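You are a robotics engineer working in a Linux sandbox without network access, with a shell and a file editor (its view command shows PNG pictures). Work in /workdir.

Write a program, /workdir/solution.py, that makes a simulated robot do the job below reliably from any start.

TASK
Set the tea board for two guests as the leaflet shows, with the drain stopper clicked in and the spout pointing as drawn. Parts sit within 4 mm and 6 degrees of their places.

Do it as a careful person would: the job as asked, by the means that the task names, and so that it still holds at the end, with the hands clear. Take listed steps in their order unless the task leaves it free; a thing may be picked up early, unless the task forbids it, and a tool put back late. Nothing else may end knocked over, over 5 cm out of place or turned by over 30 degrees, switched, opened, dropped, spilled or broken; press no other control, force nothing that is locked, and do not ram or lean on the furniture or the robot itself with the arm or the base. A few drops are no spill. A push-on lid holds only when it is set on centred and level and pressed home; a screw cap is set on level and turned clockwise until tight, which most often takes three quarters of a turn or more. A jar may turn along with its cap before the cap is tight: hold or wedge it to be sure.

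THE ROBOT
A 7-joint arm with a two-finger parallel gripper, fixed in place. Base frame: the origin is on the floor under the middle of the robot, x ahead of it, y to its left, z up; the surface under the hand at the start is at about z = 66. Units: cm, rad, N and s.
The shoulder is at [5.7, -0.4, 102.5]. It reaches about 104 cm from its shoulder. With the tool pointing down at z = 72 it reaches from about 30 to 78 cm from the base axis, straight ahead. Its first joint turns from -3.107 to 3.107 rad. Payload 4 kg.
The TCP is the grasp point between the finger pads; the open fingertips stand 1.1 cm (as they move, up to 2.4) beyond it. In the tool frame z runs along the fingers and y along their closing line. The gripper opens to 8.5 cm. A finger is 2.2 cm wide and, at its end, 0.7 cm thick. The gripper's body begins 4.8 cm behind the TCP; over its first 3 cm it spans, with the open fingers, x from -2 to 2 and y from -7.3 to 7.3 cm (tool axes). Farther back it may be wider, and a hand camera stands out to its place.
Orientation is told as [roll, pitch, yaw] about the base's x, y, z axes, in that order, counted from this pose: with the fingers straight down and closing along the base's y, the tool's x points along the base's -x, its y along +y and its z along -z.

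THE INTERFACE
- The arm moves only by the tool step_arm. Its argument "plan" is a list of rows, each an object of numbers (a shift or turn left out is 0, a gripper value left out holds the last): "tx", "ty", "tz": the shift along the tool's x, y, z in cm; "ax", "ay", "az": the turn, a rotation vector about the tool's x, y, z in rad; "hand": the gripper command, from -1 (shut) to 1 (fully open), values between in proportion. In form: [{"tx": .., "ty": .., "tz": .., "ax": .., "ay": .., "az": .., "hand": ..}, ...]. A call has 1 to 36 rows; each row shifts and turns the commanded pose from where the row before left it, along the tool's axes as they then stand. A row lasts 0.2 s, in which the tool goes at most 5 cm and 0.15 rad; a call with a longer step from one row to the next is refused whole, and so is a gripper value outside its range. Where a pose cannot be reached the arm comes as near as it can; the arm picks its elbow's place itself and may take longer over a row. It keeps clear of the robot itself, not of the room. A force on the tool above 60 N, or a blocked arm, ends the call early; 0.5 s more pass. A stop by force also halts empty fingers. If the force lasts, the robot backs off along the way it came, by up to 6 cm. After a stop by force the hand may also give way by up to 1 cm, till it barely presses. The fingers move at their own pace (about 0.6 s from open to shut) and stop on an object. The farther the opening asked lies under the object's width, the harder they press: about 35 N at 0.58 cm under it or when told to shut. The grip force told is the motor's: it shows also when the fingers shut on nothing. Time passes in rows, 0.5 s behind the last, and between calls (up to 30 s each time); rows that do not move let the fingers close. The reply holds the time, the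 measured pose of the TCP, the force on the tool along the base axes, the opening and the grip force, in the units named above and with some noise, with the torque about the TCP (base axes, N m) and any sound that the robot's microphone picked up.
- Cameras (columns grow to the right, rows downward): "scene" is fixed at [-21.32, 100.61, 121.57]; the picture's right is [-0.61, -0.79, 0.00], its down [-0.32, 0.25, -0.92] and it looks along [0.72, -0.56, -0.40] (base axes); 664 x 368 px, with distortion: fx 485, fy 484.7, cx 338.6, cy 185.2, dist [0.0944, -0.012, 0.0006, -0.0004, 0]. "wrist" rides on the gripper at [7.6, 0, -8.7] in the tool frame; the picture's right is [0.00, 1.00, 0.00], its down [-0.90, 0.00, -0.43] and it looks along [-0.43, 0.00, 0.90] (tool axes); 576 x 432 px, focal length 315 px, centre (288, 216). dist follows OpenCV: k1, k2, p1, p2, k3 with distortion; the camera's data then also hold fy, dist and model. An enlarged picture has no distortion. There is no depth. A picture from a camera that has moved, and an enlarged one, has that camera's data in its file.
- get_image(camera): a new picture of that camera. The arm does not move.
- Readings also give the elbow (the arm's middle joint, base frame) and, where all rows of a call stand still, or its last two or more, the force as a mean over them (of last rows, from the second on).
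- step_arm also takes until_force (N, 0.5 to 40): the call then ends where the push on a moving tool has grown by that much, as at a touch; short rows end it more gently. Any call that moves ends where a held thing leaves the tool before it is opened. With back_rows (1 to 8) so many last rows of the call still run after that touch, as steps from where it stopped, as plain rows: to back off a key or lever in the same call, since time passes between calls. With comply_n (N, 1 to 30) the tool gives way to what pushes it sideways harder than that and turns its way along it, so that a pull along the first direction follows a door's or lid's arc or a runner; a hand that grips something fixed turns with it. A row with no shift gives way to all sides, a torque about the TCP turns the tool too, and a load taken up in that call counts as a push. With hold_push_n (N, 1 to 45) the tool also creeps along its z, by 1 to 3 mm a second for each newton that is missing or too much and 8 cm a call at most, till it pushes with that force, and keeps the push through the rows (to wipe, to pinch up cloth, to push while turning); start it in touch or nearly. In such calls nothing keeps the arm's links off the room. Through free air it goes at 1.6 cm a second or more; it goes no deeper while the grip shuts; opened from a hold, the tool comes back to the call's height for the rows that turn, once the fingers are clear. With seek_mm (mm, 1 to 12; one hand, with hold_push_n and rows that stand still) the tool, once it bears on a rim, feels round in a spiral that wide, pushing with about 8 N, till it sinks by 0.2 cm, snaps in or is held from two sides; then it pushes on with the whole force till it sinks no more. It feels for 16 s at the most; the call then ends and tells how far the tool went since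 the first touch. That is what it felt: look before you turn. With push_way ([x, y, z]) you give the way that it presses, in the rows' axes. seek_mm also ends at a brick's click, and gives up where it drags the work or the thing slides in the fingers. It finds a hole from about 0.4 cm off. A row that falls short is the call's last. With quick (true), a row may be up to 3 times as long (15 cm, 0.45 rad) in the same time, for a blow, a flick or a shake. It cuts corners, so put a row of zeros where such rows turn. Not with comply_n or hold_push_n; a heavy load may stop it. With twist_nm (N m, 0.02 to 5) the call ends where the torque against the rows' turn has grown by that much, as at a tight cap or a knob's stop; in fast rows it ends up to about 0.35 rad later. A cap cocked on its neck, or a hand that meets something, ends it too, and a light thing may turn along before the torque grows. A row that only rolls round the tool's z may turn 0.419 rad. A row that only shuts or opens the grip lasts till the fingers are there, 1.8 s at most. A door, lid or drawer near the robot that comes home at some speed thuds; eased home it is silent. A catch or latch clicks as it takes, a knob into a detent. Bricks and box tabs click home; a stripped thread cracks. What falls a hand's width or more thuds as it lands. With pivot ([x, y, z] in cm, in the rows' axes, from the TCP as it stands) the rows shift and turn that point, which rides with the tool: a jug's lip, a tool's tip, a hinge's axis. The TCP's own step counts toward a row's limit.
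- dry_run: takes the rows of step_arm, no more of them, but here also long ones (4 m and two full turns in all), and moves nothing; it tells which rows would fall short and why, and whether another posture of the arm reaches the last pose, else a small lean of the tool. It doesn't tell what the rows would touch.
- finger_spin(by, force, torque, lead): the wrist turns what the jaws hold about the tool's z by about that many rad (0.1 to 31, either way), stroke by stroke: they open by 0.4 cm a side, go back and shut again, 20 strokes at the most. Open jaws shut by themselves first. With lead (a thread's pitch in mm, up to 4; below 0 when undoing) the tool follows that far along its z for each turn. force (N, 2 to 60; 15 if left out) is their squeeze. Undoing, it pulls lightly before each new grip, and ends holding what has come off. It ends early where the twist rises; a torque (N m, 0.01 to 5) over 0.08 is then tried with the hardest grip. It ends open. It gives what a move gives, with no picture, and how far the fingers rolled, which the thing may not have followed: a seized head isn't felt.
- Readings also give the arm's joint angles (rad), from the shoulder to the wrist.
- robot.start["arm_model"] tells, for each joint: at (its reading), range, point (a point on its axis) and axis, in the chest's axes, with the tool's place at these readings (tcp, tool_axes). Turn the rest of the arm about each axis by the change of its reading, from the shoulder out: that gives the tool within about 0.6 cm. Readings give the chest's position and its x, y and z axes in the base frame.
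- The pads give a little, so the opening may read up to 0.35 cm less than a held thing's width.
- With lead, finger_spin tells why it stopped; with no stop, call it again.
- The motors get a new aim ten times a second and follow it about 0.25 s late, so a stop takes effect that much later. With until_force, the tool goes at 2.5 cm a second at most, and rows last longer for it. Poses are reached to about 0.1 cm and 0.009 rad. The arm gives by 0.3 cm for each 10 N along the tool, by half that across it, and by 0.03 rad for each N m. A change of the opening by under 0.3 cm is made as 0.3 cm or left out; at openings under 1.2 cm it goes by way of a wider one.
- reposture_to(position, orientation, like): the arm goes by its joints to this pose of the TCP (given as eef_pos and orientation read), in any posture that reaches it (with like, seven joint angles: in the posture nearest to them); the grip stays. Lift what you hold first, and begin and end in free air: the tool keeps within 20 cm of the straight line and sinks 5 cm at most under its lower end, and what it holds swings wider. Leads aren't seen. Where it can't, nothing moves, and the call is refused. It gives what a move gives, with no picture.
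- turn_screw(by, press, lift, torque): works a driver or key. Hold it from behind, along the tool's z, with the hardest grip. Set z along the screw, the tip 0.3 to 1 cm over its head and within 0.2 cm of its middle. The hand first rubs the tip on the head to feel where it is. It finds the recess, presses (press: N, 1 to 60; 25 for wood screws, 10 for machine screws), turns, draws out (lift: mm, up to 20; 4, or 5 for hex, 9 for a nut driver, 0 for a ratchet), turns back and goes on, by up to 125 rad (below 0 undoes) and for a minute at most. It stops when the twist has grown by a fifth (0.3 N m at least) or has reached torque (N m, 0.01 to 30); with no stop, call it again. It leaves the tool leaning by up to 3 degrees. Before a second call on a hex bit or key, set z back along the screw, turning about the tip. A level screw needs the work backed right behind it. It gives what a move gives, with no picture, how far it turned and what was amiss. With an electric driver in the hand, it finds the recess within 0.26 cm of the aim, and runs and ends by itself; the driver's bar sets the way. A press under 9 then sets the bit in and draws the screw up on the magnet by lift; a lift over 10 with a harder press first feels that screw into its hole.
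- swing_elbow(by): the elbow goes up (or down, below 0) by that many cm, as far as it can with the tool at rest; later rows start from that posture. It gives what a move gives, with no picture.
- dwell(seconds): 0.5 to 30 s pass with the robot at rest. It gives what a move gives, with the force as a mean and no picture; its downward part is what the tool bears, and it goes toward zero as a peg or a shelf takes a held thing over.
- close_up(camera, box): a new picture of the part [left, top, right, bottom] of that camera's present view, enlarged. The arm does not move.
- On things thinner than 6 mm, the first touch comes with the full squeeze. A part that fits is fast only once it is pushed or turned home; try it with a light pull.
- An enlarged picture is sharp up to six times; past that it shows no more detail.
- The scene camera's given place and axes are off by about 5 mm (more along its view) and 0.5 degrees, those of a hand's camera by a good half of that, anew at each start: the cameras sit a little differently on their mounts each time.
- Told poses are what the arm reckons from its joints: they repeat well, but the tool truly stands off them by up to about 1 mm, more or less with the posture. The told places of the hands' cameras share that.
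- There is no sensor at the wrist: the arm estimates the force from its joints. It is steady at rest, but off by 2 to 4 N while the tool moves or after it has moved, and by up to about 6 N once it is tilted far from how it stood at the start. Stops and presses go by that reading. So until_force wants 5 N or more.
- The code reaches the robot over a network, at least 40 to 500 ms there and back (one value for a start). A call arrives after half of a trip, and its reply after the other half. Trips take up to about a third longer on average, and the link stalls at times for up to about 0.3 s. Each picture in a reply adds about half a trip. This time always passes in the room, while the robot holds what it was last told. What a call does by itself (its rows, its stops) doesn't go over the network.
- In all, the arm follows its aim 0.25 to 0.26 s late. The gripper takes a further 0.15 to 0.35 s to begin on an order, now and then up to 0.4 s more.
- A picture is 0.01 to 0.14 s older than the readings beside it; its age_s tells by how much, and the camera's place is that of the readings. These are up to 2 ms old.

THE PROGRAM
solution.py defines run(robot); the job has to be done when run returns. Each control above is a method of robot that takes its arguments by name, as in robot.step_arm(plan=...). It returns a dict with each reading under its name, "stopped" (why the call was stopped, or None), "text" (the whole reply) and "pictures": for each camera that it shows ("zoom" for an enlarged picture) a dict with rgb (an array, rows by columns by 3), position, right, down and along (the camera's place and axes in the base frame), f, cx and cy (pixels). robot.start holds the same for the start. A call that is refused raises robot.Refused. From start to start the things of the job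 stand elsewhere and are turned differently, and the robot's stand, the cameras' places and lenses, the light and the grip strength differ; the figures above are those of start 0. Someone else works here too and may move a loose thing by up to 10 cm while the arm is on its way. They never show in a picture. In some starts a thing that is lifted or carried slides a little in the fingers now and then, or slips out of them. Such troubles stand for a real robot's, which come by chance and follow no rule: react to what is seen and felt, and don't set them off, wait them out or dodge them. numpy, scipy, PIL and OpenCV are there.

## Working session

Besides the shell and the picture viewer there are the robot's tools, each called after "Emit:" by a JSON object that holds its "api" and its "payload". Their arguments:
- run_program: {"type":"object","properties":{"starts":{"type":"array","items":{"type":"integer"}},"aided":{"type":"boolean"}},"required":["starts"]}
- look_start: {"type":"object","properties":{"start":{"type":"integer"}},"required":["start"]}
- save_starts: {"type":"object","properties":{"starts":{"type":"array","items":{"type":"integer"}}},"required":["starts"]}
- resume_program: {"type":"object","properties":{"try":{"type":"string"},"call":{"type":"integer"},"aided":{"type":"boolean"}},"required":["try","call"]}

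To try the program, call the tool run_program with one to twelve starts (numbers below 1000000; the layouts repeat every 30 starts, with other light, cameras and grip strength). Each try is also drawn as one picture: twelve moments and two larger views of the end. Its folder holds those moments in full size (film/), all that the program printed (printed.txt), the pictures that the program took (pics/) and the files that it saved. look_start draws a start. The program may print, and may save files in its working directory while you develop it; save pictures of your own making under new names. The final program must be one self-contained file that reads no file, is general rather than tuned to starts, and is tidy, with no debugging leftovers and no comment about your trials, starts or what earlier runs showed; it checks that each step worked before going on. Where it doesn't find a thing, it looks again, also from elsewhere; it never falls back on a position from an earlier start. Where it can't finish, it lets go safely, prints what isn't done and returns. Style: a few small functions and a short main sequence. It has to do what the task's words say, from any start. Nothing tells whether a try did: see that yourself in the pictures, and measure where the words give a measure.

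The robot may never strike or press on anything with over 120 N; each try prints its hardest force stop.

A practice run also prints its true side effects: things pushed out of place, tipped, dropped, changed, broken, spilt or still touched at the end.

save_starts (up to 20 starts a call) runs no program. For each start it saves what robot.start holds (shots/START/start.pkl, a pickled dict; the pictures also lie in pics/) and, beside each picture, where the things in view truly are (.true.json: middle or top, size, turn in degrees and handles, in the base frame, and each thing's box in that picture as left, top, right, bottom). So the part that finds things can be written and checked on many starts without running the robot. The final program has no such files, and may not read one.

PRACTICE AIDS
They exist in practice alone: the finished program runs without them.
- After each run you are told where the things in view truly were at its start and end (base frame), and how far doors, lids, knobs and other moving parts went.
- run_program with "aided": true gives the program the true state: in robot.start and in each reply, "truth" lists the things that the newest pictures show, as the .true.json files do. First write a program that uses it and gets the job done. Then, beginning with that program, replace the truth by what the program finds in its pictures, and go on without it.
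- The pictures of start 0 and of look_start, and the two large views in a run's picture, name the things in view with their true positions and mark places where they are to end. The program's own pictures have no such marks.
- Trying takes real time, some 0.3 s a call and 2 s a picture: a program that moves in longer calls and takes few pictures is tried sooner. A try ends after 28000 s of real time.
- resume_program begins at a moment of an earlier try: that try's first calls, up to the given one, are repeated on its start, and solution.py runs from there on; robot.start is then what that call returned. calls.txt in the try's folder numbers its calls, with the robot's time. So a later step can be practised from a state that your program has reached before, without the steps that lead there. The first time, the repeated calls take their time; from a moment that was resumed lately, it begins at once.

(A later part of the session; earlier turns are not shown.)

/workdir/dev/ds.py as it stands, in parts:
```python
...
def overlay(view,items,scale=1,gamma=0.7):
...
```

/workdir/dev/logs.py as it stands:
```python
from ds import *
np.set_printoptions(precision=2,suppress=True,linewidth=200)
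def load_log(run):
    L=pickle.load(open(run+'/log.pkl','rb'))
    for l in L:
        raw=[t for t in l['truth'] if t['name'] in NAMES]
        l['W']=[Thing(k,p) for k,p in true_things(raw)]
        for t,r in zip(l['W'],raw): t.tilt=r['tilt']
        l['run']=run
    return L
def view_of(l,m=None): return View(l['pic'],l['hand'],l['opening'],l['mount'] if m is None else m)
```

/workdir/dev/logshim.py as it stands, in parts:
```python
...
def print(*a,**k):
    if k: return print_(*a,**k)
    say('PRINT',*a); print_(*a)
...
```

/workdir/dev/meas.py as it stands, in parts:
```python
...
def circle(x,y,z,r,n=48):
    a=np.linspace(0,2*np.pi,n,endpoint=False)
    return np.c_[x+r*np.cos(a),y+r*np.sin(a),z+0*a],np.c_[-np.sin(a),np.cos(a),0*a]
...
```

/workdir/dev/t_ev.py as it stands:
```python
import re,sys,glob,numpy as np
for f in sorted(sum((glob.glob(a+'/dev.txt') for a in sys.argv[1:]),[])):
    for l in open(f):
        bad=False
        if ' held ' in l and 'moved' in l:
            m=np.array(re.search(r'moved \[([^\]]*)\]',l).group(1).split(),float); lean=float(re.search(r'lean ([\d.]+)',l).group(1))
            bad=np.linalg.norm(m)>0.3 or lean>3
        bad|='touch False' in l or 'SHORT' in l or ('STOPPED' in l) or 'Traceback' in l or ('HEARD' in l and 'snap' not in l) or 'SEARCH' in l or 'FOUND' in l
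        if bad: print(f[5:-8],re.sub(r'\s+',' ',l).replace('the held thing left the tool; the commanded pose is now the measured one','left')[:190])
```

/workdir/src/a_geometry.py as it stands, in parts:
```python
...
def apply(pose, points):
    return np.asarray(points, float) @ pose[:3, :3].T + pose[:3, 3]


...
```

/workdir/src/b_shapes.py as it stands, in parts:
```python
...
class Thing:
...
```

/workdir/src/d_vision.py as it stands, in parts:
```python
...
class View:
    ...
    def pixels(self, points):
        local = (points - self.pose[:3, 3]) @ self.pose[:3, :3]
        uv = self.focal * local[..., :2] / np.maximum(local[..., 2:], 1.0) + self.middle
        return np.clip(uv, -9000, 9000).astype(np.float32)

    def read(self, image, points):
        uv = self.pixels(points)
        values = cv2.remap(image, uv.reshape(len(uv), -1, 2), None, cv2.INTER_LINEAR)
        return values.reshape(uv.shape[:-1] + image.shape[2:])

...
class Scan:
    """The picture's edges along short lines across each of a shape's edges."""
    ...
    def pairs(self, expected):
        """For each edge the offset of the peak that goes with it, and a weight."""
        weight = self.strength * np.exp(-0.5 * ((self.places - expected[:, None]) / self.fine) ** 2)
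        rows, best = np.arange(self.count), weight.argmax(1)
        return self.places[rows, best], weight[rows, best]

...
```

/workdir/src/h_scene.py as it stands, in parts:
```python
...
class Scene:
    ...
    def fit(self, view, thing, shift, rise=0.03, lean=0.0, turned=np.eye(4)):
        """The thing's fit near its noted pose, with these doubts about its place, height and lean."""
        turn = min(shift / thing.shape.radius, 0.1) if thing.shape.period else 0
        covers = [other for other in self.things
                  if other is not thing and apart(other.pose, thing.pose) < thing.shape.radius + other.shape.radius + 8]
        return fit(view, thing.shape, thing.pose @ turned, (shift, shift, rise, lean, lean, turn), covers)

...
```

```bash
cd /workdir; python dev/t_ev.py 'runs/018_*' | cut -c1-260; grep -B12 -A14 -E "STOPPED" runs/018_start2/dev.txt | cut -c1-230 | head -70; grep FINAL runs/018_*/dev.txt | cut -c1-420
```

```text
018_start2  237 #114 STOPPED stopped in row 1: the force on the tool passed its limit at 60 N (the readings are from after the stop); the commanded pose is now the measured one [54.81, -13.64, 68.82] [
018_start2  306 #154 held lid ok ['0.72/0.6', '0.84/0.5', '0.86/0.5'] moved [-0.01 -0.03 0.17] lean 4.4 err [ 0.04 -0.14 0.16] yaw 0.0 true tilt 0 w 1.28 
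018_start2  330 #171 SEARCH sieve [45.67 -4.8 66. ] 
018_start2  338 #178 FOUND [ 52.05 -11.14 66. ] err [-0.05 -0.04 0. ] yaw -0.0 true tilt 0 
018_start2  450 #246 touch False [ 0.08 -0.01 0.37] [ 0.65 1.01 -0.1 1.15 0.09 1.12 -0.05] 
018_start2  913 #556 touch False [-0. 0.07 0.3 ] [ 0.39 0.82 -0.28 1.58 0.28 0.78 0.45] 
 200 #91     approach teapot ok ['0.87/0.9', '0.87/0.9', '0.60/1.0'] moved [ 0.02 -0.04  0.  ] err [-0.02 -0.11  0.  ] yaw -0.1 true tilt 0
 200 #91 pick teapot [50.89  8.11 66.  ] grip 0.0 tilt 0.00 cost 0.5 gap 1.8
 203 #94     pick_up teapot ok ['0.75/1.0', '0.75/1.0', '0.55/1.0'] moved [-0.02  0.01  0.  ] err [-0.05 -0.1   0.01] yaw 0.2 true tilt 0
 215 #99     held teapot ok ['0.77/0.7', '0.76/0.7', '0.79/0.8'] moved [ 0.01 -0.02  0.03] lean 0.5 err [-0.01 -0.05  0.12] yaw 0.2 true tilt 0 w 5.88
 215 #99     line_up board ok ['0.97/0.3', '0.97/0.3'] moved [0. 0. 0.] err [-0.01 -0.1   0.03] yaw -0.1 true tilt 0
 220 #102     touch True [-0.01  0.08 -0.01] [ 0.56  1.17 -0.16  0.86  0.17  1.12 -0.01]
 226 #107     sits_right board ok ['0.94/0.5', '0.94/0.5'] moved [-0.01  0.04 -0.01] err [-0.02 -0.05  0.02] yaw -0.0 true tilt 0
 226 #107     sits_right teapot ok ['0.85/0.9', '0.85/0.9', '0.58/1.0'] moved [ 0.02 -0.07 -0.  ] err [-0.01 -0.07  0.02] yaw 0.4 true tilt 0
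 226 #107     sits teapot True 0.10
 230 #109     approach tortoise ok ['0.82/1.0', '0.82/1.0', '0.75/1.0'] moved [-0.01 -0.01  0.  ] err [-0.09 -0.05  0.  ] yaw -0.0 true tilt 0
 230 #109 pick tortoise [ 54.76 -13.57  66.  ] grip 0.0 tilt 0.00 cost 4.3 gap 1.8
 233 #112     pick_up tortoise ok ['0.82/1.0', '0.82/1.0', '0.68/1.0'] moved [-0.05 -0.04  0.01] err [-0.13 -0.09  0.02] yaw -0.6 true tilt 0
 237 #114 STOPPED stopped in row 1: the force on the tool passed its limit at 60 N (the readings are from after the stop); the commanded pose is now the measured one [54.81, -13.64, 68.82] [-0.284, 0.96, -0.019, 1.635, 0.04, 0.55,
 245 #117     held tortoise ok ['0.82/0.8', '0.82/0.8', '0.82/0.8'] moved [ 0.06 -0.05 -0.05] lean 0.1 err [-0.05 -0.04  0.09] yaw -0.4 true tilt 0 w 3.44
 245 #117     line_up board ok ['0.97/0.2', '0.97/0.2'] moved [0. 0. 0.] err [-0.02 -0.05  0.02] yaw -0.0 true tilt 0
 250 #120     touch True [ 0.03  0.03 -0.05] [ 0.36  0.99  0.01  1.29 -0.    0.88 -0.36]
 256 #125     sits_right board ok ['0.96/0.3', '0.96/0.3'] moved [-0.  0. -0.] err [-0.03 -0.05  0.02] yaw -0.1 true tilt 0
 256 #125     sits_right tortoise ok ['0.81/1.0', '0.81/1.0', '0.71/1.0'] moved [ 0.05 -0.02 -0.  ] err [-0.12 -0.05  0.02] yaw 0.3 true tilt 0
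 256 #125     sits tortoise True 0.20
 259 #127     approach pitcher ok ['0.92/0.9', '0.92/0.9'] moved [ 0.03 -0.05  0.  ] err [-0.05 -0.01  0.01] yaw -0.0 true tilt 0
 259 #127 pick pitcher [55.15 -3.81 66.01] grip 0.0 tilt 0.00 cost 0.5 gap 1.8
 262 #130     pick_up pitcher ok ['0.82/1.0', '0.82/1.0'] moved [-0.04 -0.03  0.01] err [-0.08 -0.04  0.02] yaw -0.0 true tilt 0
 274 #135     held pitcher ok ['0.88/0.6', '0.88/0.6', '0.88/0.6'] moved [ 0.03 -0.03  0.  ] lean 0.2 err [-0.08 -0.06  0.05] yaw 0.0 true tilt 0 w 5.52
 274 #135     line_up board ok ['0.92/0.2', '0.92/0.2'] moved [0. 0. 0.] err [-0.03 -0.05  0.02] yaw -0.1 true tilt 0
 280 #138     touch True [0.01 0.06 0.01] [ 0.41  1.02 -0.14  1.11  0.15  1.01  0.13]
 285 #143     sits_right board ok ['0.90/0.4', '0.90/0.4'] moved [0.01 0.02 0.01] err [-0.02 -0.03  0.03] yaw -0.1 true tilt 0
 285 #143     sits_right pitcher ok ['0.82/0.9', '0.82/0.9'] moved [ 0.08 -0.   -0.  ] err [-0.03 -0.08  0.03] yaw -0.0 true tilt 0
runs/018_start14/dev.txt: 616 #345 FINAL ['teapot', 'pitcher', 'lid', 'sieve', 'coaster', 'wide cup', 'tall cup'] boar 0.44 teap 0.49 teap 0.47 tort 0.80 lid 0.79 lid 0.80 siev 0.75 siev 0.80 wide 0.88 wide 0.83 wide 0.89 tall 0.95 tall 0.91 tall 0.95 | err stop 0.03 grat 0.12 grat 0.10 teap 0.60 tort 0.04 pitc 0.78 lid 0.67 siev 0.76 coas 0.20 coas 0.53 wide 0.15 wide 0.60 tall 0.08 tall 0.53
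runs/018_start14/dev.txt: 964 #561 FINAL [] boar 0.44 teap 0.49 tort 0.80 lid 0.81 siev 0.76 wide 0.89 wide 0.83 tall 0.94 tall 0.90 | err stop 0.05 grat 0.14 grat 0.11 teap 0.05 tort 0.03 pitc 0.01 lid 0.20 siev 0.05 coas 0.22 coas 0.07 wide 0.15 wide 0.15 tall 0.08 tall 0.18
runs/018_start2/dev.txt: 586 #348 FINAL ['teapot', 'pitcher', 'lid', 'sieve', 'coaster', 'wide cup', 'tall cup'] boar 0.42 teap 0.55 teap 0.54 tort 0.77 lid 0.85 lid 0.84 siev 0.82 siev 0.80 wide 0.89 wide 0.87 wide 0.90 tall 0.93 tall 0.87 tall 0.93 | err stop 0.10 grat 0.05 grat 0.15 teap 0.74 tort 0.07 pitc 0.80 lid 0.57 siev 0.73 coas 0.06 coas 0.68 wide 0.14 wide 0.71 tall 0.16 tall 0.69
runs/018_start2/dev.txt: 933 #573 FINAL [] boar 0.43 teap 0.53 tort 0.77 lid 0.87 siev 0.79 wide 0.90 wide 0.86 tall 0.92 tall 0.89 | err stop 0.08 grat 0.09 grat 0.13 teap 0.13 tort 0.06 pitc 0.10 lid 0.16 siev 0.06 coas 0.08 coas 0.07 wide 0.14 wide 0.15 tall 0.14 tall 0.14
```

```bash
cd /workdir; grep -B5 -A8 -E "touch False" runs/018_start2/dev.txt | cut -c1-190; head -c 1500 runs/018_start2/calls.txt; sed -n 112,118p runs/018_start2/calls.txt | cut -c1-400; ls runs/018_start2
```

```text
 430 #234     approach wide cup ok ['0.82/1.0', '0.82/1.0'] moved [-0.02 -0.05  0.01] err [-0.04 -0.07  0.01] yaw 0.0 true tilt 0
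 430 #234 pick wide cup [38.86 13.63 66.01] grip 0.0 tilt -0.15 cost 0.6 gap 1.8
 433 #237     pick_up wide cup ok ['0.82/1.0', '0.82/1.0'] moved [-0.04 -0.01  0.01] err [-0.08 -0.08  0.01] yaw 0.0 true tilt 0
 444 #242     held wide cup ok ['0.72/0.7', '0.76/0.7', '0.70/0.7'] moved [ 0.04 -0.08  0.  ] lean 0.1 err [-0.07 -0.06  0.12] yaw 0.0 true tilt 1 w 4.84
 444 #242     line_up coaster ok ['0.93/0.7', '0.93/0.7'] moved [-0.06 -0.01  0.01] err [ 0.   -0.05  0.04] yaw 0.1 true tilt 0
 450 #246     touch False [ 0.08 -0.01  0.37] [ 0.65  1.01 -0.1   1.15  0.09  1.12 -0.05]
 453 #249     held wide cup ok ['0.73/0.7', '0.76/0.7', '0.78/0.7'] moved [0.01 0.02 0.02] lean 0.5 err [-0.11 -0.07  0.05] yaw 0.0 true tilt 0 w 4.84
 453 #249     line_up coaster ok ['0.93/0.7', '0.93/0.7'] moved [0.02 0.03 0.01] err [ 0.02 -0.02  0.04] yaw 0.2 true tilt 0
 458 #252     touch True [-0.02  0.05 -0.02] [ 0.65  1.02 -0.1   1.15  0.09  1.12 -0.05]
 464 #257     sits_right board ok ['0.97/0.3', '0.97/0.3'] moved [-0.04  0.01  0.  ] err [-0.01 -0.06  0.03] yaw 0.0 true tilt 0
 464 #257     sits_right wide cup ok ['0.89/1.0', '0.89/1.0'] moved [ 0.1   0.03 -0.  ] err [ 0.01 -0.09  0.06] yaw -0.0 true tilt 0
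 464 #257     sits wide cup True 0.28
 468 #259     approach wide cup ok ['0.86/1.0', '0.86/1.0'] moved [ 0.04 -0.04  0.  ] err [ 0.   -0.06  0.01] yaw 0.0 true tilt 0
 468 #259 pick wide cup [39.6  28.44 66.01] grip 0.0 tilt -0.15 cost 0.9 gap 1.8
--
 891 #544     sits tall cup False 76.23
 891 #544 pick tall cup [62.24 -0.29 66.01] grip 0.0 tilt 0.00 cost 0.5 gap 1.8
 895 #547     pick_up tall cup ok ['0.89/1.0', '0.89/1.0'] moved [-0.02 -0.03  0.  ] err [-0.08 -0.12  0.02] yaw 0.0 true tilt 0
 906 #552     held tall cup ok ['0.86/0.5', '0.90/0.5', '0.90/0.5'] moved [ 0.05 -0.08  0.06] lean 0.2 err [ 0.01 -0.18  0.08] yaw 0.0 true tilt 1 w 3.24
 906 #552     line_up coaster ok ['0.89/0.4', '0.89/0.4'] moved [0.06 0.03 0.  ] err [ 0.01 -0.08  0.05] yaw 0.5 true tilt 0
 913 #556     touch False [-0.    0.07  0.3 ] [ 0.39  0.82 -0.28  1.58  0.28  0.78  0.45]
 916 #559     held tall cup ok ['0.89/0.5', '0.90/0.5', '0.91/0.5'] moved [-0.02  0.01  0.02] lean 0.2 err [ 0.06 -0.14  0.05] yaw 0.0 true tilt 1 w 3.24
 916 #559     line_up coaster ok ['0.91/0.4', '0.90/0.4'] moved [0.03 0.03 0.  ] err [ 0.04 -0.05  0.05] yaw 0.5 true tilt 0
 922 #562     touch True [-0.02  0.03 -0.  ] [ 0.39  0.83 -0.27  1.58  0.28  0.77  0.45]
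 927 #567     sits_right board ok ['0.97/0.3', '0.97/0.3'] moved [-0.    0.04  0.  ] err [ 0.01 -0.03  0.04] yaw -0.1 true tilt 0
 927 #567     sits_right tall cup ok ['0.95/0.9', '0.95/0.9'] moved [-0.03  0.08 -0.  ] err [ 0.05 -0.11  0.07] yaw -0.0 true tilt 0
 927 #567     sits tall cup True 0.30
 933 #573 FINAL [] boar 0.43 teap 0.53 tort 0.77 lid 0.87 siev 0.79 wide 0.90 wide 0.86 tall 0.92 tall 0.89 | err stop 0.08 grat 0.09 grat 0.13 teap 0.13 tort 0.06 pitc 0.10 lid 0.16 siev 0.
 933 #573 TRUE stopper 0.00/0.05/0/0 grate 0.10/0.05/0/0 grate 0.14/0.05/0/0 teapot 0.02/0.00/0/0 tortoise 0.15/0.00/0/0 pitcher 0.14/0.00/0/0 lid 0.14/0.00/0/0 sieve 0.14/0.00/0/0 coaster 0
1 1.0 s step_arm
2 9.8 s reposture_to
3 10.8 s step_arm
4 10.9 s get_image
5 12.9 s step_arm
6 13.1 s get_image
7 15.1 s step_arm
8 15.3 s get_image
9 25.2 s step_arm
10 25.4 s get_image
11 28.8 s step_arm
12 28.9 s get_image
13 32.3 s step_arm
14 32.5 s get_image
15 35.6 s step_arm
16 35.8 s get_image
17 37.8 s step_arm
18 38.0 s get_image
19 40.0 s step_arm
20 40.2 s get_image
21 42.2 s step_arm
22 42.4 s get_image
23 44.1 s step_arm
24 44.2 s get_image
25 46.2 s step_arm
26 46.4 s get_image
27 48.4 s step_arm
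28 48.6 s get_image
29 51.4 s step_arm
30 51.6 s get_image
31 85.9 s step_arm
32 86.1 s get_image
33 89.1 s step_arm
34 90.6 s step_arm
35 90.7 s get_image
36 92.9 s step_arm
37 94.7 s step_arm
38 96.2 s step_arm
39 101.1 s step_arm
40 101.3 s get_image
41 102.7 s step_arm
42 104.0 s step_arm
43 106.1 s step_arm
44 107.2 s step_arm
45 108.9 s step_arm
46 110.2 s step_arm
47 112.0 s step_arm
48 112.2 s get_image
49 114.1 s step_arm
50 115.6 s step_arm
51 118.5 s step_arm
52 122.2 s step_arm
53 124.1 s step_arm
54 125.3 s step_arm
55 129.9 s step_arm
56 132.1 s step_arm
57 132.3 s get_image
58 134.2 s step_arm
59 135.8 s step_arm
60 136.0 s get_image
61 138.3 s step_arm
62 139.8 s step_arm
63 141.3 s step_arm
64 149.2 s step_arm
65 149.4 s get_image
66 157.1 s step_arm
67 159.1 s step_arm
68 160.6 s step_arm
69 162.2 s step_arm
70 163.5 s step_arm
71 164.9 s step_arm
72 165.1 s get_image
73 167.7 s step_arm
74 167.8 s get_image
75 169.5 s step_arm
76 171.3 s step_arm
77112 233.7 s get_image
113 236.1 s step_arm
114 237.6 s step_arm
115 239.1 s step_arm
116 245.2 s step_arm
117 245.4 s get_image
118 246.8 s step_arm
calls.txt
dev.txt
film
film.png
log.pkl
pics
printed.txt
solution.py
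```

```bash
cd /workdir; export OMP_NUM_THREADS=1; cat > /tmp/t1.py <<'E'
import sys; sys.path.insert(0,'dev')
from logs import *
L=load_log('runs/018_start14'); ims=[]
for l in L[-3:]:
    v=view_of(l); T=[Thing(k,p) for k,p in l['things']]; t=[t for t in T if t.kind=='teapot'][0]; cov=[o for o in T if o is not t]
    f=fit(v,t.shape,t.pose,(.25,.25,.05,0,0,.06),cov); print(f.support,f.in_view,f.score)
    sc=Scan(v,t.shape.edges,f.pose,.1,cov); im=overlay(v,[],5); o,w=sc.pairs(np.zeros(sc.count))
    for (a,b),ww in zip((v.pixels(sc.points)+.5)*5,w): cv2.circle(im,(int(a),int(b)),2,(0,255,0) if ww>.5 else (255,0,255),-1)
    c=(v.pixels(apply(t.pose,[(0,0,3)]))[0]*5).astype(int); ims.append(im[c[1]-230:c[1]+230,c[0]-270:c[0]+270])
# tortoise from above
L=load_log('runs/018_start2'); l=[l for l in L if l['n']==112][0]; v=view_of(l); t=[t for t in l['W'] if t.kind=='tortoise'][0]; f=fit(v,t.shape,t.pose,(.1,.1,.02,0,0,.02))
im2=[]
for z in (0.3,0.6,0.9):
    X,Y=np.meshgrid(np.arange(-270,270)/80,np.arange(230,-230,-1)/80); im=v.read(v.rgb,apply(f.pose,np.dstack([X,Y,0*X+z]))); im=np.clip(255*(im/im.max())**.7,0,255).astype('uint8')
    for x in range(-3,4):
        for y in range(-2,3): cv2.circle(im,(270+80*x,230-80*y),2,(0,255,255),-1)
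    im2.append(im)
cv2.imwrite('m.png',np.vstack([np.hstack(ims),np.hstack(im2)])[...,::-1])
E
python /tmp/t1.py
```

```text
0.49332836836639554 0.9428571428571428 0.49332836836639554
0.47652303660181256 0.9142857142857143 0.47652303660181256
0.5147220318447107 0.8714285714285714 0.5147220318447107
```

View /workdir/m.png

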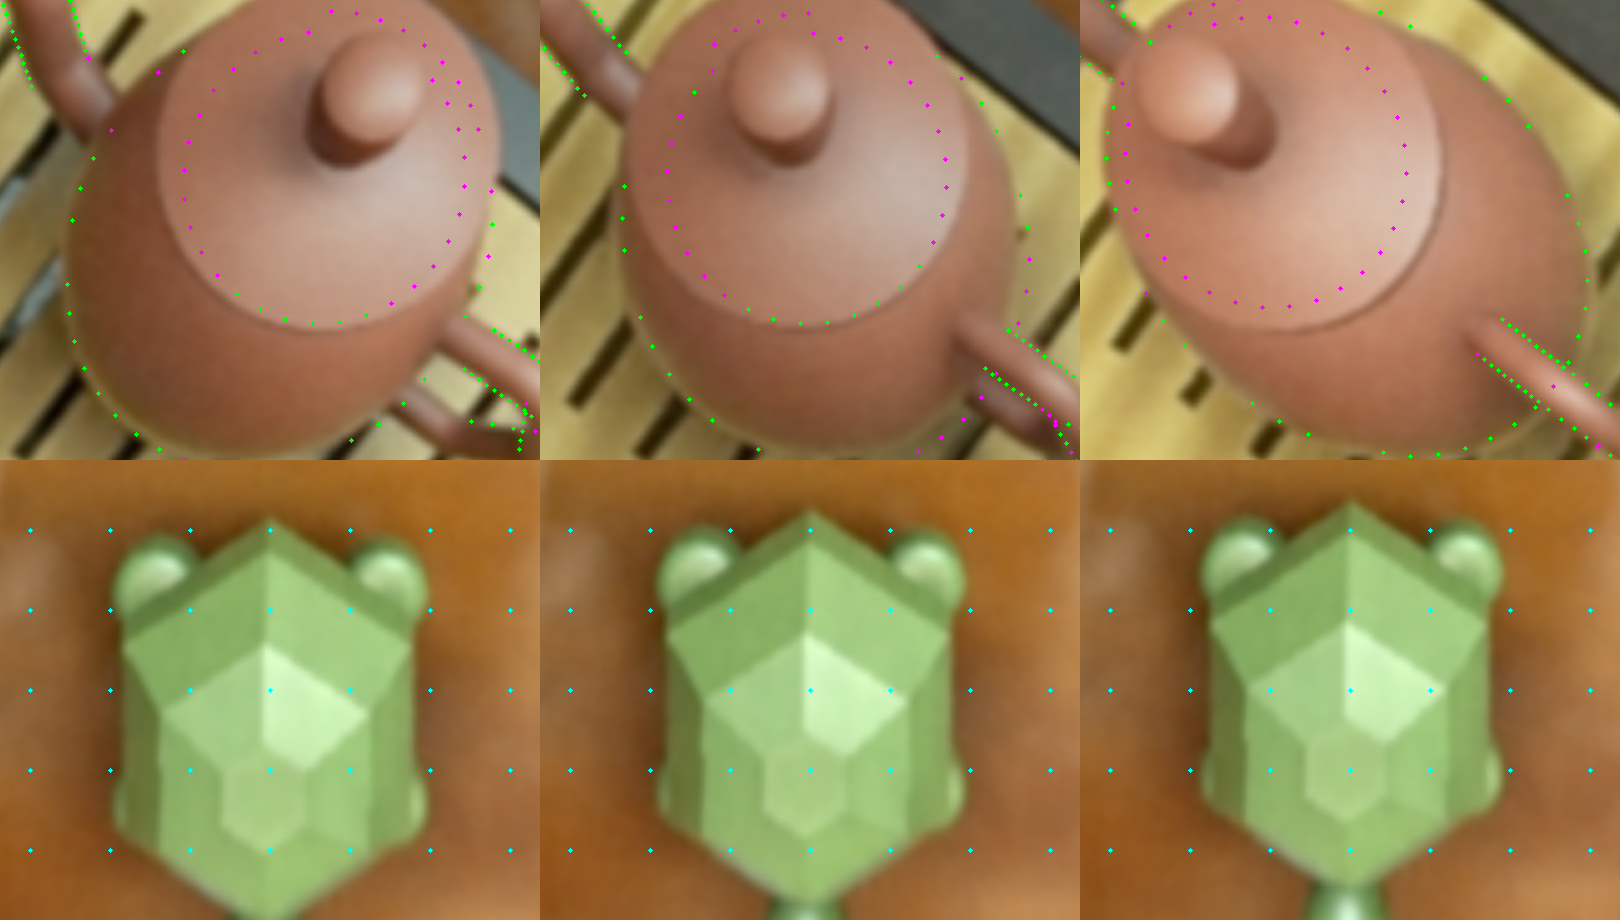

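```bash
cd /workdir && ls src dev && wc -l src/*.py && cat src/a_geometry.py src/b_shapes.py
```

```text
dev:
build.sh
ds.py
ed.py
exp1.py
faultshim.py
layouts.pkl
logs.py
logshim.py
m_board.py
m_board2.py
m_plan.py
m_side.py
meas.py
mo.py
phys.py
show.py
t_bias.py
t_cal.py
t_cal2.py
t_det.py
t_ev.py
t_find.py
t_fit.py
t_flip.py
t_held.py
t_lay.py
t_lay2.py
t_log.py
t_opt.py
t_par.py
t_par2.py
t_plan.py
t_plan2.py
t_rel.py
t_replay.py
t_rz.py
t_sign.py
t_tea.py
t_tea2.py
t_tea3.py
t_zoom.py
truthshim.py

src:
a_geometry.py
b_shapes.py
c_hand.py
d_vision.py
e_find.py
f_arm.py
g_grasp.py
h_scene.py
i_survey.py
j_steps.py
z_main.py
   84 src/a_geometry.py
  178 src/b_shapes.py
   39 src/c_hand.py
  251 src/d_vision.py
   54 src/e_find.py
  156 src/f_arm.py
   72 src/g_grasp.py
   88 src/h_scene.py
  100 src/i_survey.py
  265 src/j_steps.py
   58 src/z_main.py
 1345 total
"""Sets the tea board for two guests as its leaflet shows.

Every thing has an edge model that is fitted to pictures of the wrist camera. Each part is
looked at, gripped, measured in the hand, set down and looked at again. Units: cm, rad, N.
"""
from contextlib import suppress
from dataclasses import dataclass
from itertools import product

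import cv2
import numpy as np
from scipy.ndimage import gaussian_filter1d, maximum_filter
from scipy.optimize import least_squares
from scipy.spatial.transform import Rotation

TAU = 2 * np.pi
UP = np.array([0.0, 0.0, 1.0])
TABLE_Z = 66.0


class Trouble(Exception):
    """A step did not work out."""


class Lost(Trouble):
    """A thing is not where it was taken to be."""

    def __init__(self, thing, how):
        super().__init__(f"the {thing.kind} {how}")
        self.thing = thing


# ---------------------------------------------------------------- poses (4 x 4 matrices)

def frame(position=(0, 0, 0), axes=np.eye(3)):
    pose = np.eye(4)
    pose[:3, :3], pose[:3, 3] = axes, position
    return pose


def upright(x, y, z, yaw=0.0):
    cos, sin = np.cos(yaw), np.sin(yaw)
    return frame((x, y, z), [[cos, -sin, 0], [sin, cos, 0], [0, 0, 1]])


def shifted(pose, by):
    return frame(pose[:3, 3] + by, pose[:3, :3])


def nudged(pose, step):
    """The pose shifted by step[:3] and turned about its origin by the vector step[3:]."""
    return frame(pose[:3, 3] + step[:3], Rotation.from_rotvec(step[3:]).as_matrix() @ pose[:3, :3])


def apply(pose, points):
    return np.asarray(points, float) @ pose[:3, :3].T + pose[:3, 3]


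def yaw_of(pose):
    return np.arctan2(pose[1, 0], pose[0, 0])


def turned_toward(pose, other, period):
    """The pose, turned by the multiple of the period that brings its yaw nearest to the other's."""
    turn = yaw_of(pose) - yaw_of(other)
    return pose @ upright(0, 0, 0, wrap(turn, period or 1e-6) - turn)


def lean_of(pose):
    return np.arccos(min(1.0, pose[2, 2]))


def apart(a, b):
    return np.hypot(*(a[:2, 3] - b[:2, 3]))


def wrap(angle, period=TAU):
    return (angle + period / 2) % period - period / 2


def unit(vectors):
    return vectors / (np.linalg.norm(vectors, axis=-1, keepdims=True) + 1e-9)


# ---------------------------------------------------------------- shapes
# An edge is a row of point, tangent, offset and facing. The offset carries the point from the
# core of a rounded body out to its outline. The edge shows only from where the upward part of
# its outward normal lies between the two numbers of facing. A solid is a rounded box standing
# on the thing's base: middle x, y, half sizes x, y, corner radius, top.

def ring(radius, z, x=0.0, y=0.0, count=32, offset=0.0):
    a = np.arange(count) * TAU / count
    cos, sin, one = np.cos(a), np.sin(a), np.ones(count)
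    return np.c_[x + radius * cos, y + radius * sin, z * one, -sin, cos, np.outer(one, (0, offset, -1, 1))]


def facing(edges, low, high):
    return np.c_[edges[:, :7], np.tile((low, high), (len(edges), 1))]


def barrel(profile, count):
    """The outline of a convex turned body, from the radii and heights of its rings."""
    bounds = np.r_[-1, -unit(np.diff(profile, axis=0))[:, 0], 1]
    return np.vstack([facing(ring(*corner, count=count), *bounds[k:k + 2]) for k, corner in enumerate(profile)])


def line(start, end, count, offset=0.0):
    start, end = np.array(start, float), np.array(end, float)
    share = (np.arange(count)[:, None] + 0.5) / count
    tail = np.tile([*unit(end - start), offset, -1, 1], (count, 1))
    return np.hstack([start + share * (end - start), tail])


def rod(start, end, radius, count):
    return np.vstack([line(start, end, count, radius), line(start, end, count, -radius)])


def outline(corners, z, spacing):
    sides = zip(corners, corners[1:] + corners[:1])
    return np.vstack([line((*a, z), (*b, z), max(1, round(np.hypot(*np.subtract(a, b)) / spacing)))
                      for a, b in sides])


def oblong(x, y, z, spacing):
    return outline([(-x, -y), (x, -y), (x, y), (-x, y)], z, spacing)


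def hexagon(x, y, z):
    return outline([(0, -y), (x, -y / 2), (x, y / 2), (0, y), (-x, y / 2), (-x, -y / 2)], z, 0.35)


def grate_slots():
    edges = []
    for x in 1.4 * np.arange(-4, 5):
        for side in (-1, 1):
            edges += [line((x + dx, side * 1.35, 1.03), (x + dx, side * 8.05, 1.03), 3) for dx in (-0.15, 0.15)]
            edges += [line((x - 0.1, side * y, 1.03), (x + 0.1, side * y, 1.03), 1) for y in (1.35, 8.05)]
    return np.vstack(edges)


def sheet(x, up):
    """A point of the leaflet's leaning sheet, from the middle of its lower edge."""
    return x, 0.454 * up, 0.891 * up


@dataclass
class Grip:
    width: float            # between the pads
    height: float           # of the gripped spot above the part's base
    lowest: float           # that a fingertip may come above the part's base
    turn: float = None      # of the hand on the part, also reversed; None is any
    max_tilt: float = 0.7
    y: float = 0.0          # of the gripped spot
    cost: float = 0.0


@dataclass
class Shape:
    edges: list
    period: float           # of its yaw symmetry; 0 is round
    colour: str
    spots: np.ndarray       # where that colour shows
    solids: list
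    grips: list = ()
    least: float = 0.4      # support of its edges from which it counts as seen

    def __post_init__(self):
        self.edges = np.vstack(self.edges)
        self.spots = self.spots[:, :3]
        self.solids = np.array(self.solids, float)
        self.radius = np.hypot(self.edges[:, 0], self.edges[:, 1]).max()
        self.height = self.solids[:, 5].max()


DRAIN = (7.5, 3.0)
SHAPES = {
    "board": Shape(
        [oblong(16, 11, 5.5, 0.6), oblong(13.85, 8.84, 4.55, 1.0),
         line((-0.5, -8, 4.55), (-0.5, 8, 4.55), 16), line((0.5, -8, 4.55), (0.5, 8, 4.55), 16),
         ring(0.8, 2.6, *DRAIN)],
        TAU, "black", np.vstack([oblong(15.3, 10.3, 5.5, 4), ring(0.25, 2.2, *DRAIN, count=6)]),
        [(0, 9.9, 16, 1.1, 0, 5.5), (0, -9.9, 16, 1.1, 0, 5.5), (14.9, 0, 1.1, 11, 0, 5.5),
         (-14.9, 0, 1.1, 11, 0, 5.5), (0, 0, 0.5, 9, 0, 4.6), (0, 0, 16, 11, 0, 2.1)], least=0.55),
    "leaflet": Shape(
        [line(sheet(-21, up), sheet(21, up), 30) for up in (0.2, 1.1, 9.7, 18.4, 29.7)]
        + [line(sheet(x, 1), sheet(x, 27), 20) for x in (-21, -6.7, 6.7, 21)],
        TAU, "white", np.vstack([line(sheet(x, 1), sheet(x, 26), 12) for x in (-19.7, 19.7)]
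                                + [line(sheet(-20, 1.6), sheet(20, 1.6), 12)]),
        [(0, 9.7 + k * 0.75, 21, 9.7 - k * 0.75, 0, 2.95 * (k + 1)) for k in range(9)], least=0.27),
    "stopper": Shape(
        [ring(1.16, 1.91, count=40), rod((0, 0, 0.6), (0, 0, 1.7), 1.18, 3)],
        0, "yellow", ring(0.6, 1.9, count=8), [(0, 0, 0, 0, 1.2, 1.9)], [Grip(2.37, 1.35, 0.65)]),
    "grate": Shape(
        [oblong(7.27, 9.52, 1.03, 0.5), grate_slots()],
        np.pi, "yellow", oblong(6.6, 8.8, 0.9, 2), [(0, 0, 7.25, 9.5, 0, 0.9), (0, 0, 0, 0, 0.7, 2.8)],
        [Grip(1.38, 2.1, 1.15, max_tilt=0.97)], least=0.62),
    "teapot": Shape(
        [ring(1.87, 5.1), barrel([(2.15, 0), (2.81, 1.25), (2.99, 2.5), (2.81, 3.75), (2.12, 5.1)], 40),
         rod((-4, 0, 2.85), (-5, 0, 4.7), 0.43, 14), rod((3.1, 0, 4.14), (4.36, 0, 4.31), 0.3, 10),
         rod((4.36, 0, 4.31), (5, 0, 2.9), 0.3, 6), rod((5, 0, 2.9), (4.05, 0, 1.58), 0.3, 4)],
        TAU, "red", ring(2.45, 4.2, count=16),
        [(0, 0, 0, 0, 3.0, 5.0), (-4, 0, 1.2, 0, 0.45, 5.1), (4, 0, 1.0, 0, 0.35, 4.6)],
        [Grip(6.0, 2.5, 1.4)]),
    "lid": Shape(
        [barrel([(2.24, 0.78), (2.25, 0.93)], 48), ring(0.44, 2.72, count=12, offset=0.18)],
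        0, "red", ring(1.5, 1.3, count=12), [(0, 0, 0, 0, 2.25, 1.0), (0, 0, 0, 0, 1.3, 1.55), (0, 0, 0, 0, 0.65, 2.9)],
        [Grip(1.3, 2.35, 1.7)]),
    "pitcher": Shape(
        [ring(2.71, 6.65, count=40), ring(2.37, 6.65, count=40), rod((0, 0, 1), (0, 0, 3.5), 2.78, 5)],
        0, "green", ring(2.35, 6.6, count=16), [(0, 0, 0, 0, 2.8, 6.6)], [Grip(5.5, 4.6, 3.4)]),
    "sieve": Shape(
        [ring(2.83, 2.75, count=40), ring(2.57, 2.75, count=24), ring(2.0, 1.76), ring(1.41, 0.25, count=16)],
        0, "white", ring(2.0, 2.7, count=16), [(0, 0, 0, 0, 2.82, 2.7)], [Grip(5.6, 2.25, 1.7)]),
    "tortoise": Shape(
        [facing(hexagon(1.72, 2.29, 0.75), -1, 0.1), facing(hexagon(1.64, 2.19, 1.47), -1, 0.55),
         hexagon(1.13, 1.51, 2.28), hexagon(0.44, 0.57, 2.59), ring(0.07, 1.51, 0, -2.92, 20, 0.52)],
        TAU, "green", np.vstack([ring(1.0, 2.1, count=10), ring(0.2, 1.7, 0, -2.9, 6)]),
        [(0, 0, 0.8, 1.2, 0.9, 2.5), (0, -2.85, 0, 0.2, 0.6, 1.9)],
        [Grip(3.4, 1.1, 0.3, np.pi / 2), Grip(5.8, 1.3, 0.3, 0.0, y=-0.65, cost=5)]),
    "coaster": Shape(
        [oblong(5.46, 2.68, 1.36, 0.45), ring(1.41, 1.32, -2.7), ring(1.41, 1.32, 2.7)],
        np.pi, "wood", oblong(4.9, 2.1, 1.3, 1.5), [(0, 0, 5.5, 2.7, 0, 1.3)],
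        [Grip(5.4, 0.9, 0.25, 0.0), Grip(5.4, 1.1, 0.65, 0.0, max_tilt=0.3, cost=4)]),
    "tall cup": Shape(
        [ring(1.73, 5.27), ring(1.36, 5.27), rod((0, 0, 1.5), (0, 0, 4.5), 1.66, 4)],
        0, "white", ring(1.4, 5.2, count=16), [(0, 0, 0, 0, 1.67, 5.2)], [Grip(3.3, 4.0, 2.9)]),
    "wide cup": Shape(
        [ring(2.53, 3.06, count=40), ring(2.18, 3.06, count=40), ring(0.95, 0.65, count=8)],
        0, "white", ring(1.9, 3.1, count=16), [(0, 0, 0, 0, 2.5, 3.1)], [Grip(4.95, 2.5, 1.6)]),
}


@dataclass(eq=False)
class Thing:
    kind: str
    pose: np.ndarray
    base: "Thing" = None    # that it was set on

    def __post_init__(self):
        self.shape = SHAPES[self.kind]

    def points(self):
        """Points on its edges and under them on its base."""
        edges = self.shape.edges[::3, :3]
        return apply(self.pose, np.vstack([edges, edges * (1, 1, 0)]))


def clearance(points, things, floating=False):
    """From each point to the nearest thing; things that are not floating reach down to the floor."""
    least = np.full(points.shape[:-1], 99.0)
    for thing in things:
        x, y, z = np.moveaxis((points - thing.pose[:3, 3]) @ thing.pose[:3, :3], -1, 0)
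        for mid_x, mid_y, half_x, half_y, radius, top in thing.shape.solids:
            beside = box_distance(abs(x - mid_x) - half_x, abs(y - mid_y) - half_y) - radius
            least = np.minimum(least, box_distance(beside, np.maximum(z - top, -z) if floating else z - top))
    return least


def box_distance(a, b):
    return np.hypot(np.maximum(a, 0), np.maximum(b, 0)) + np.minimum(np.maximum(a, b), 0)
```

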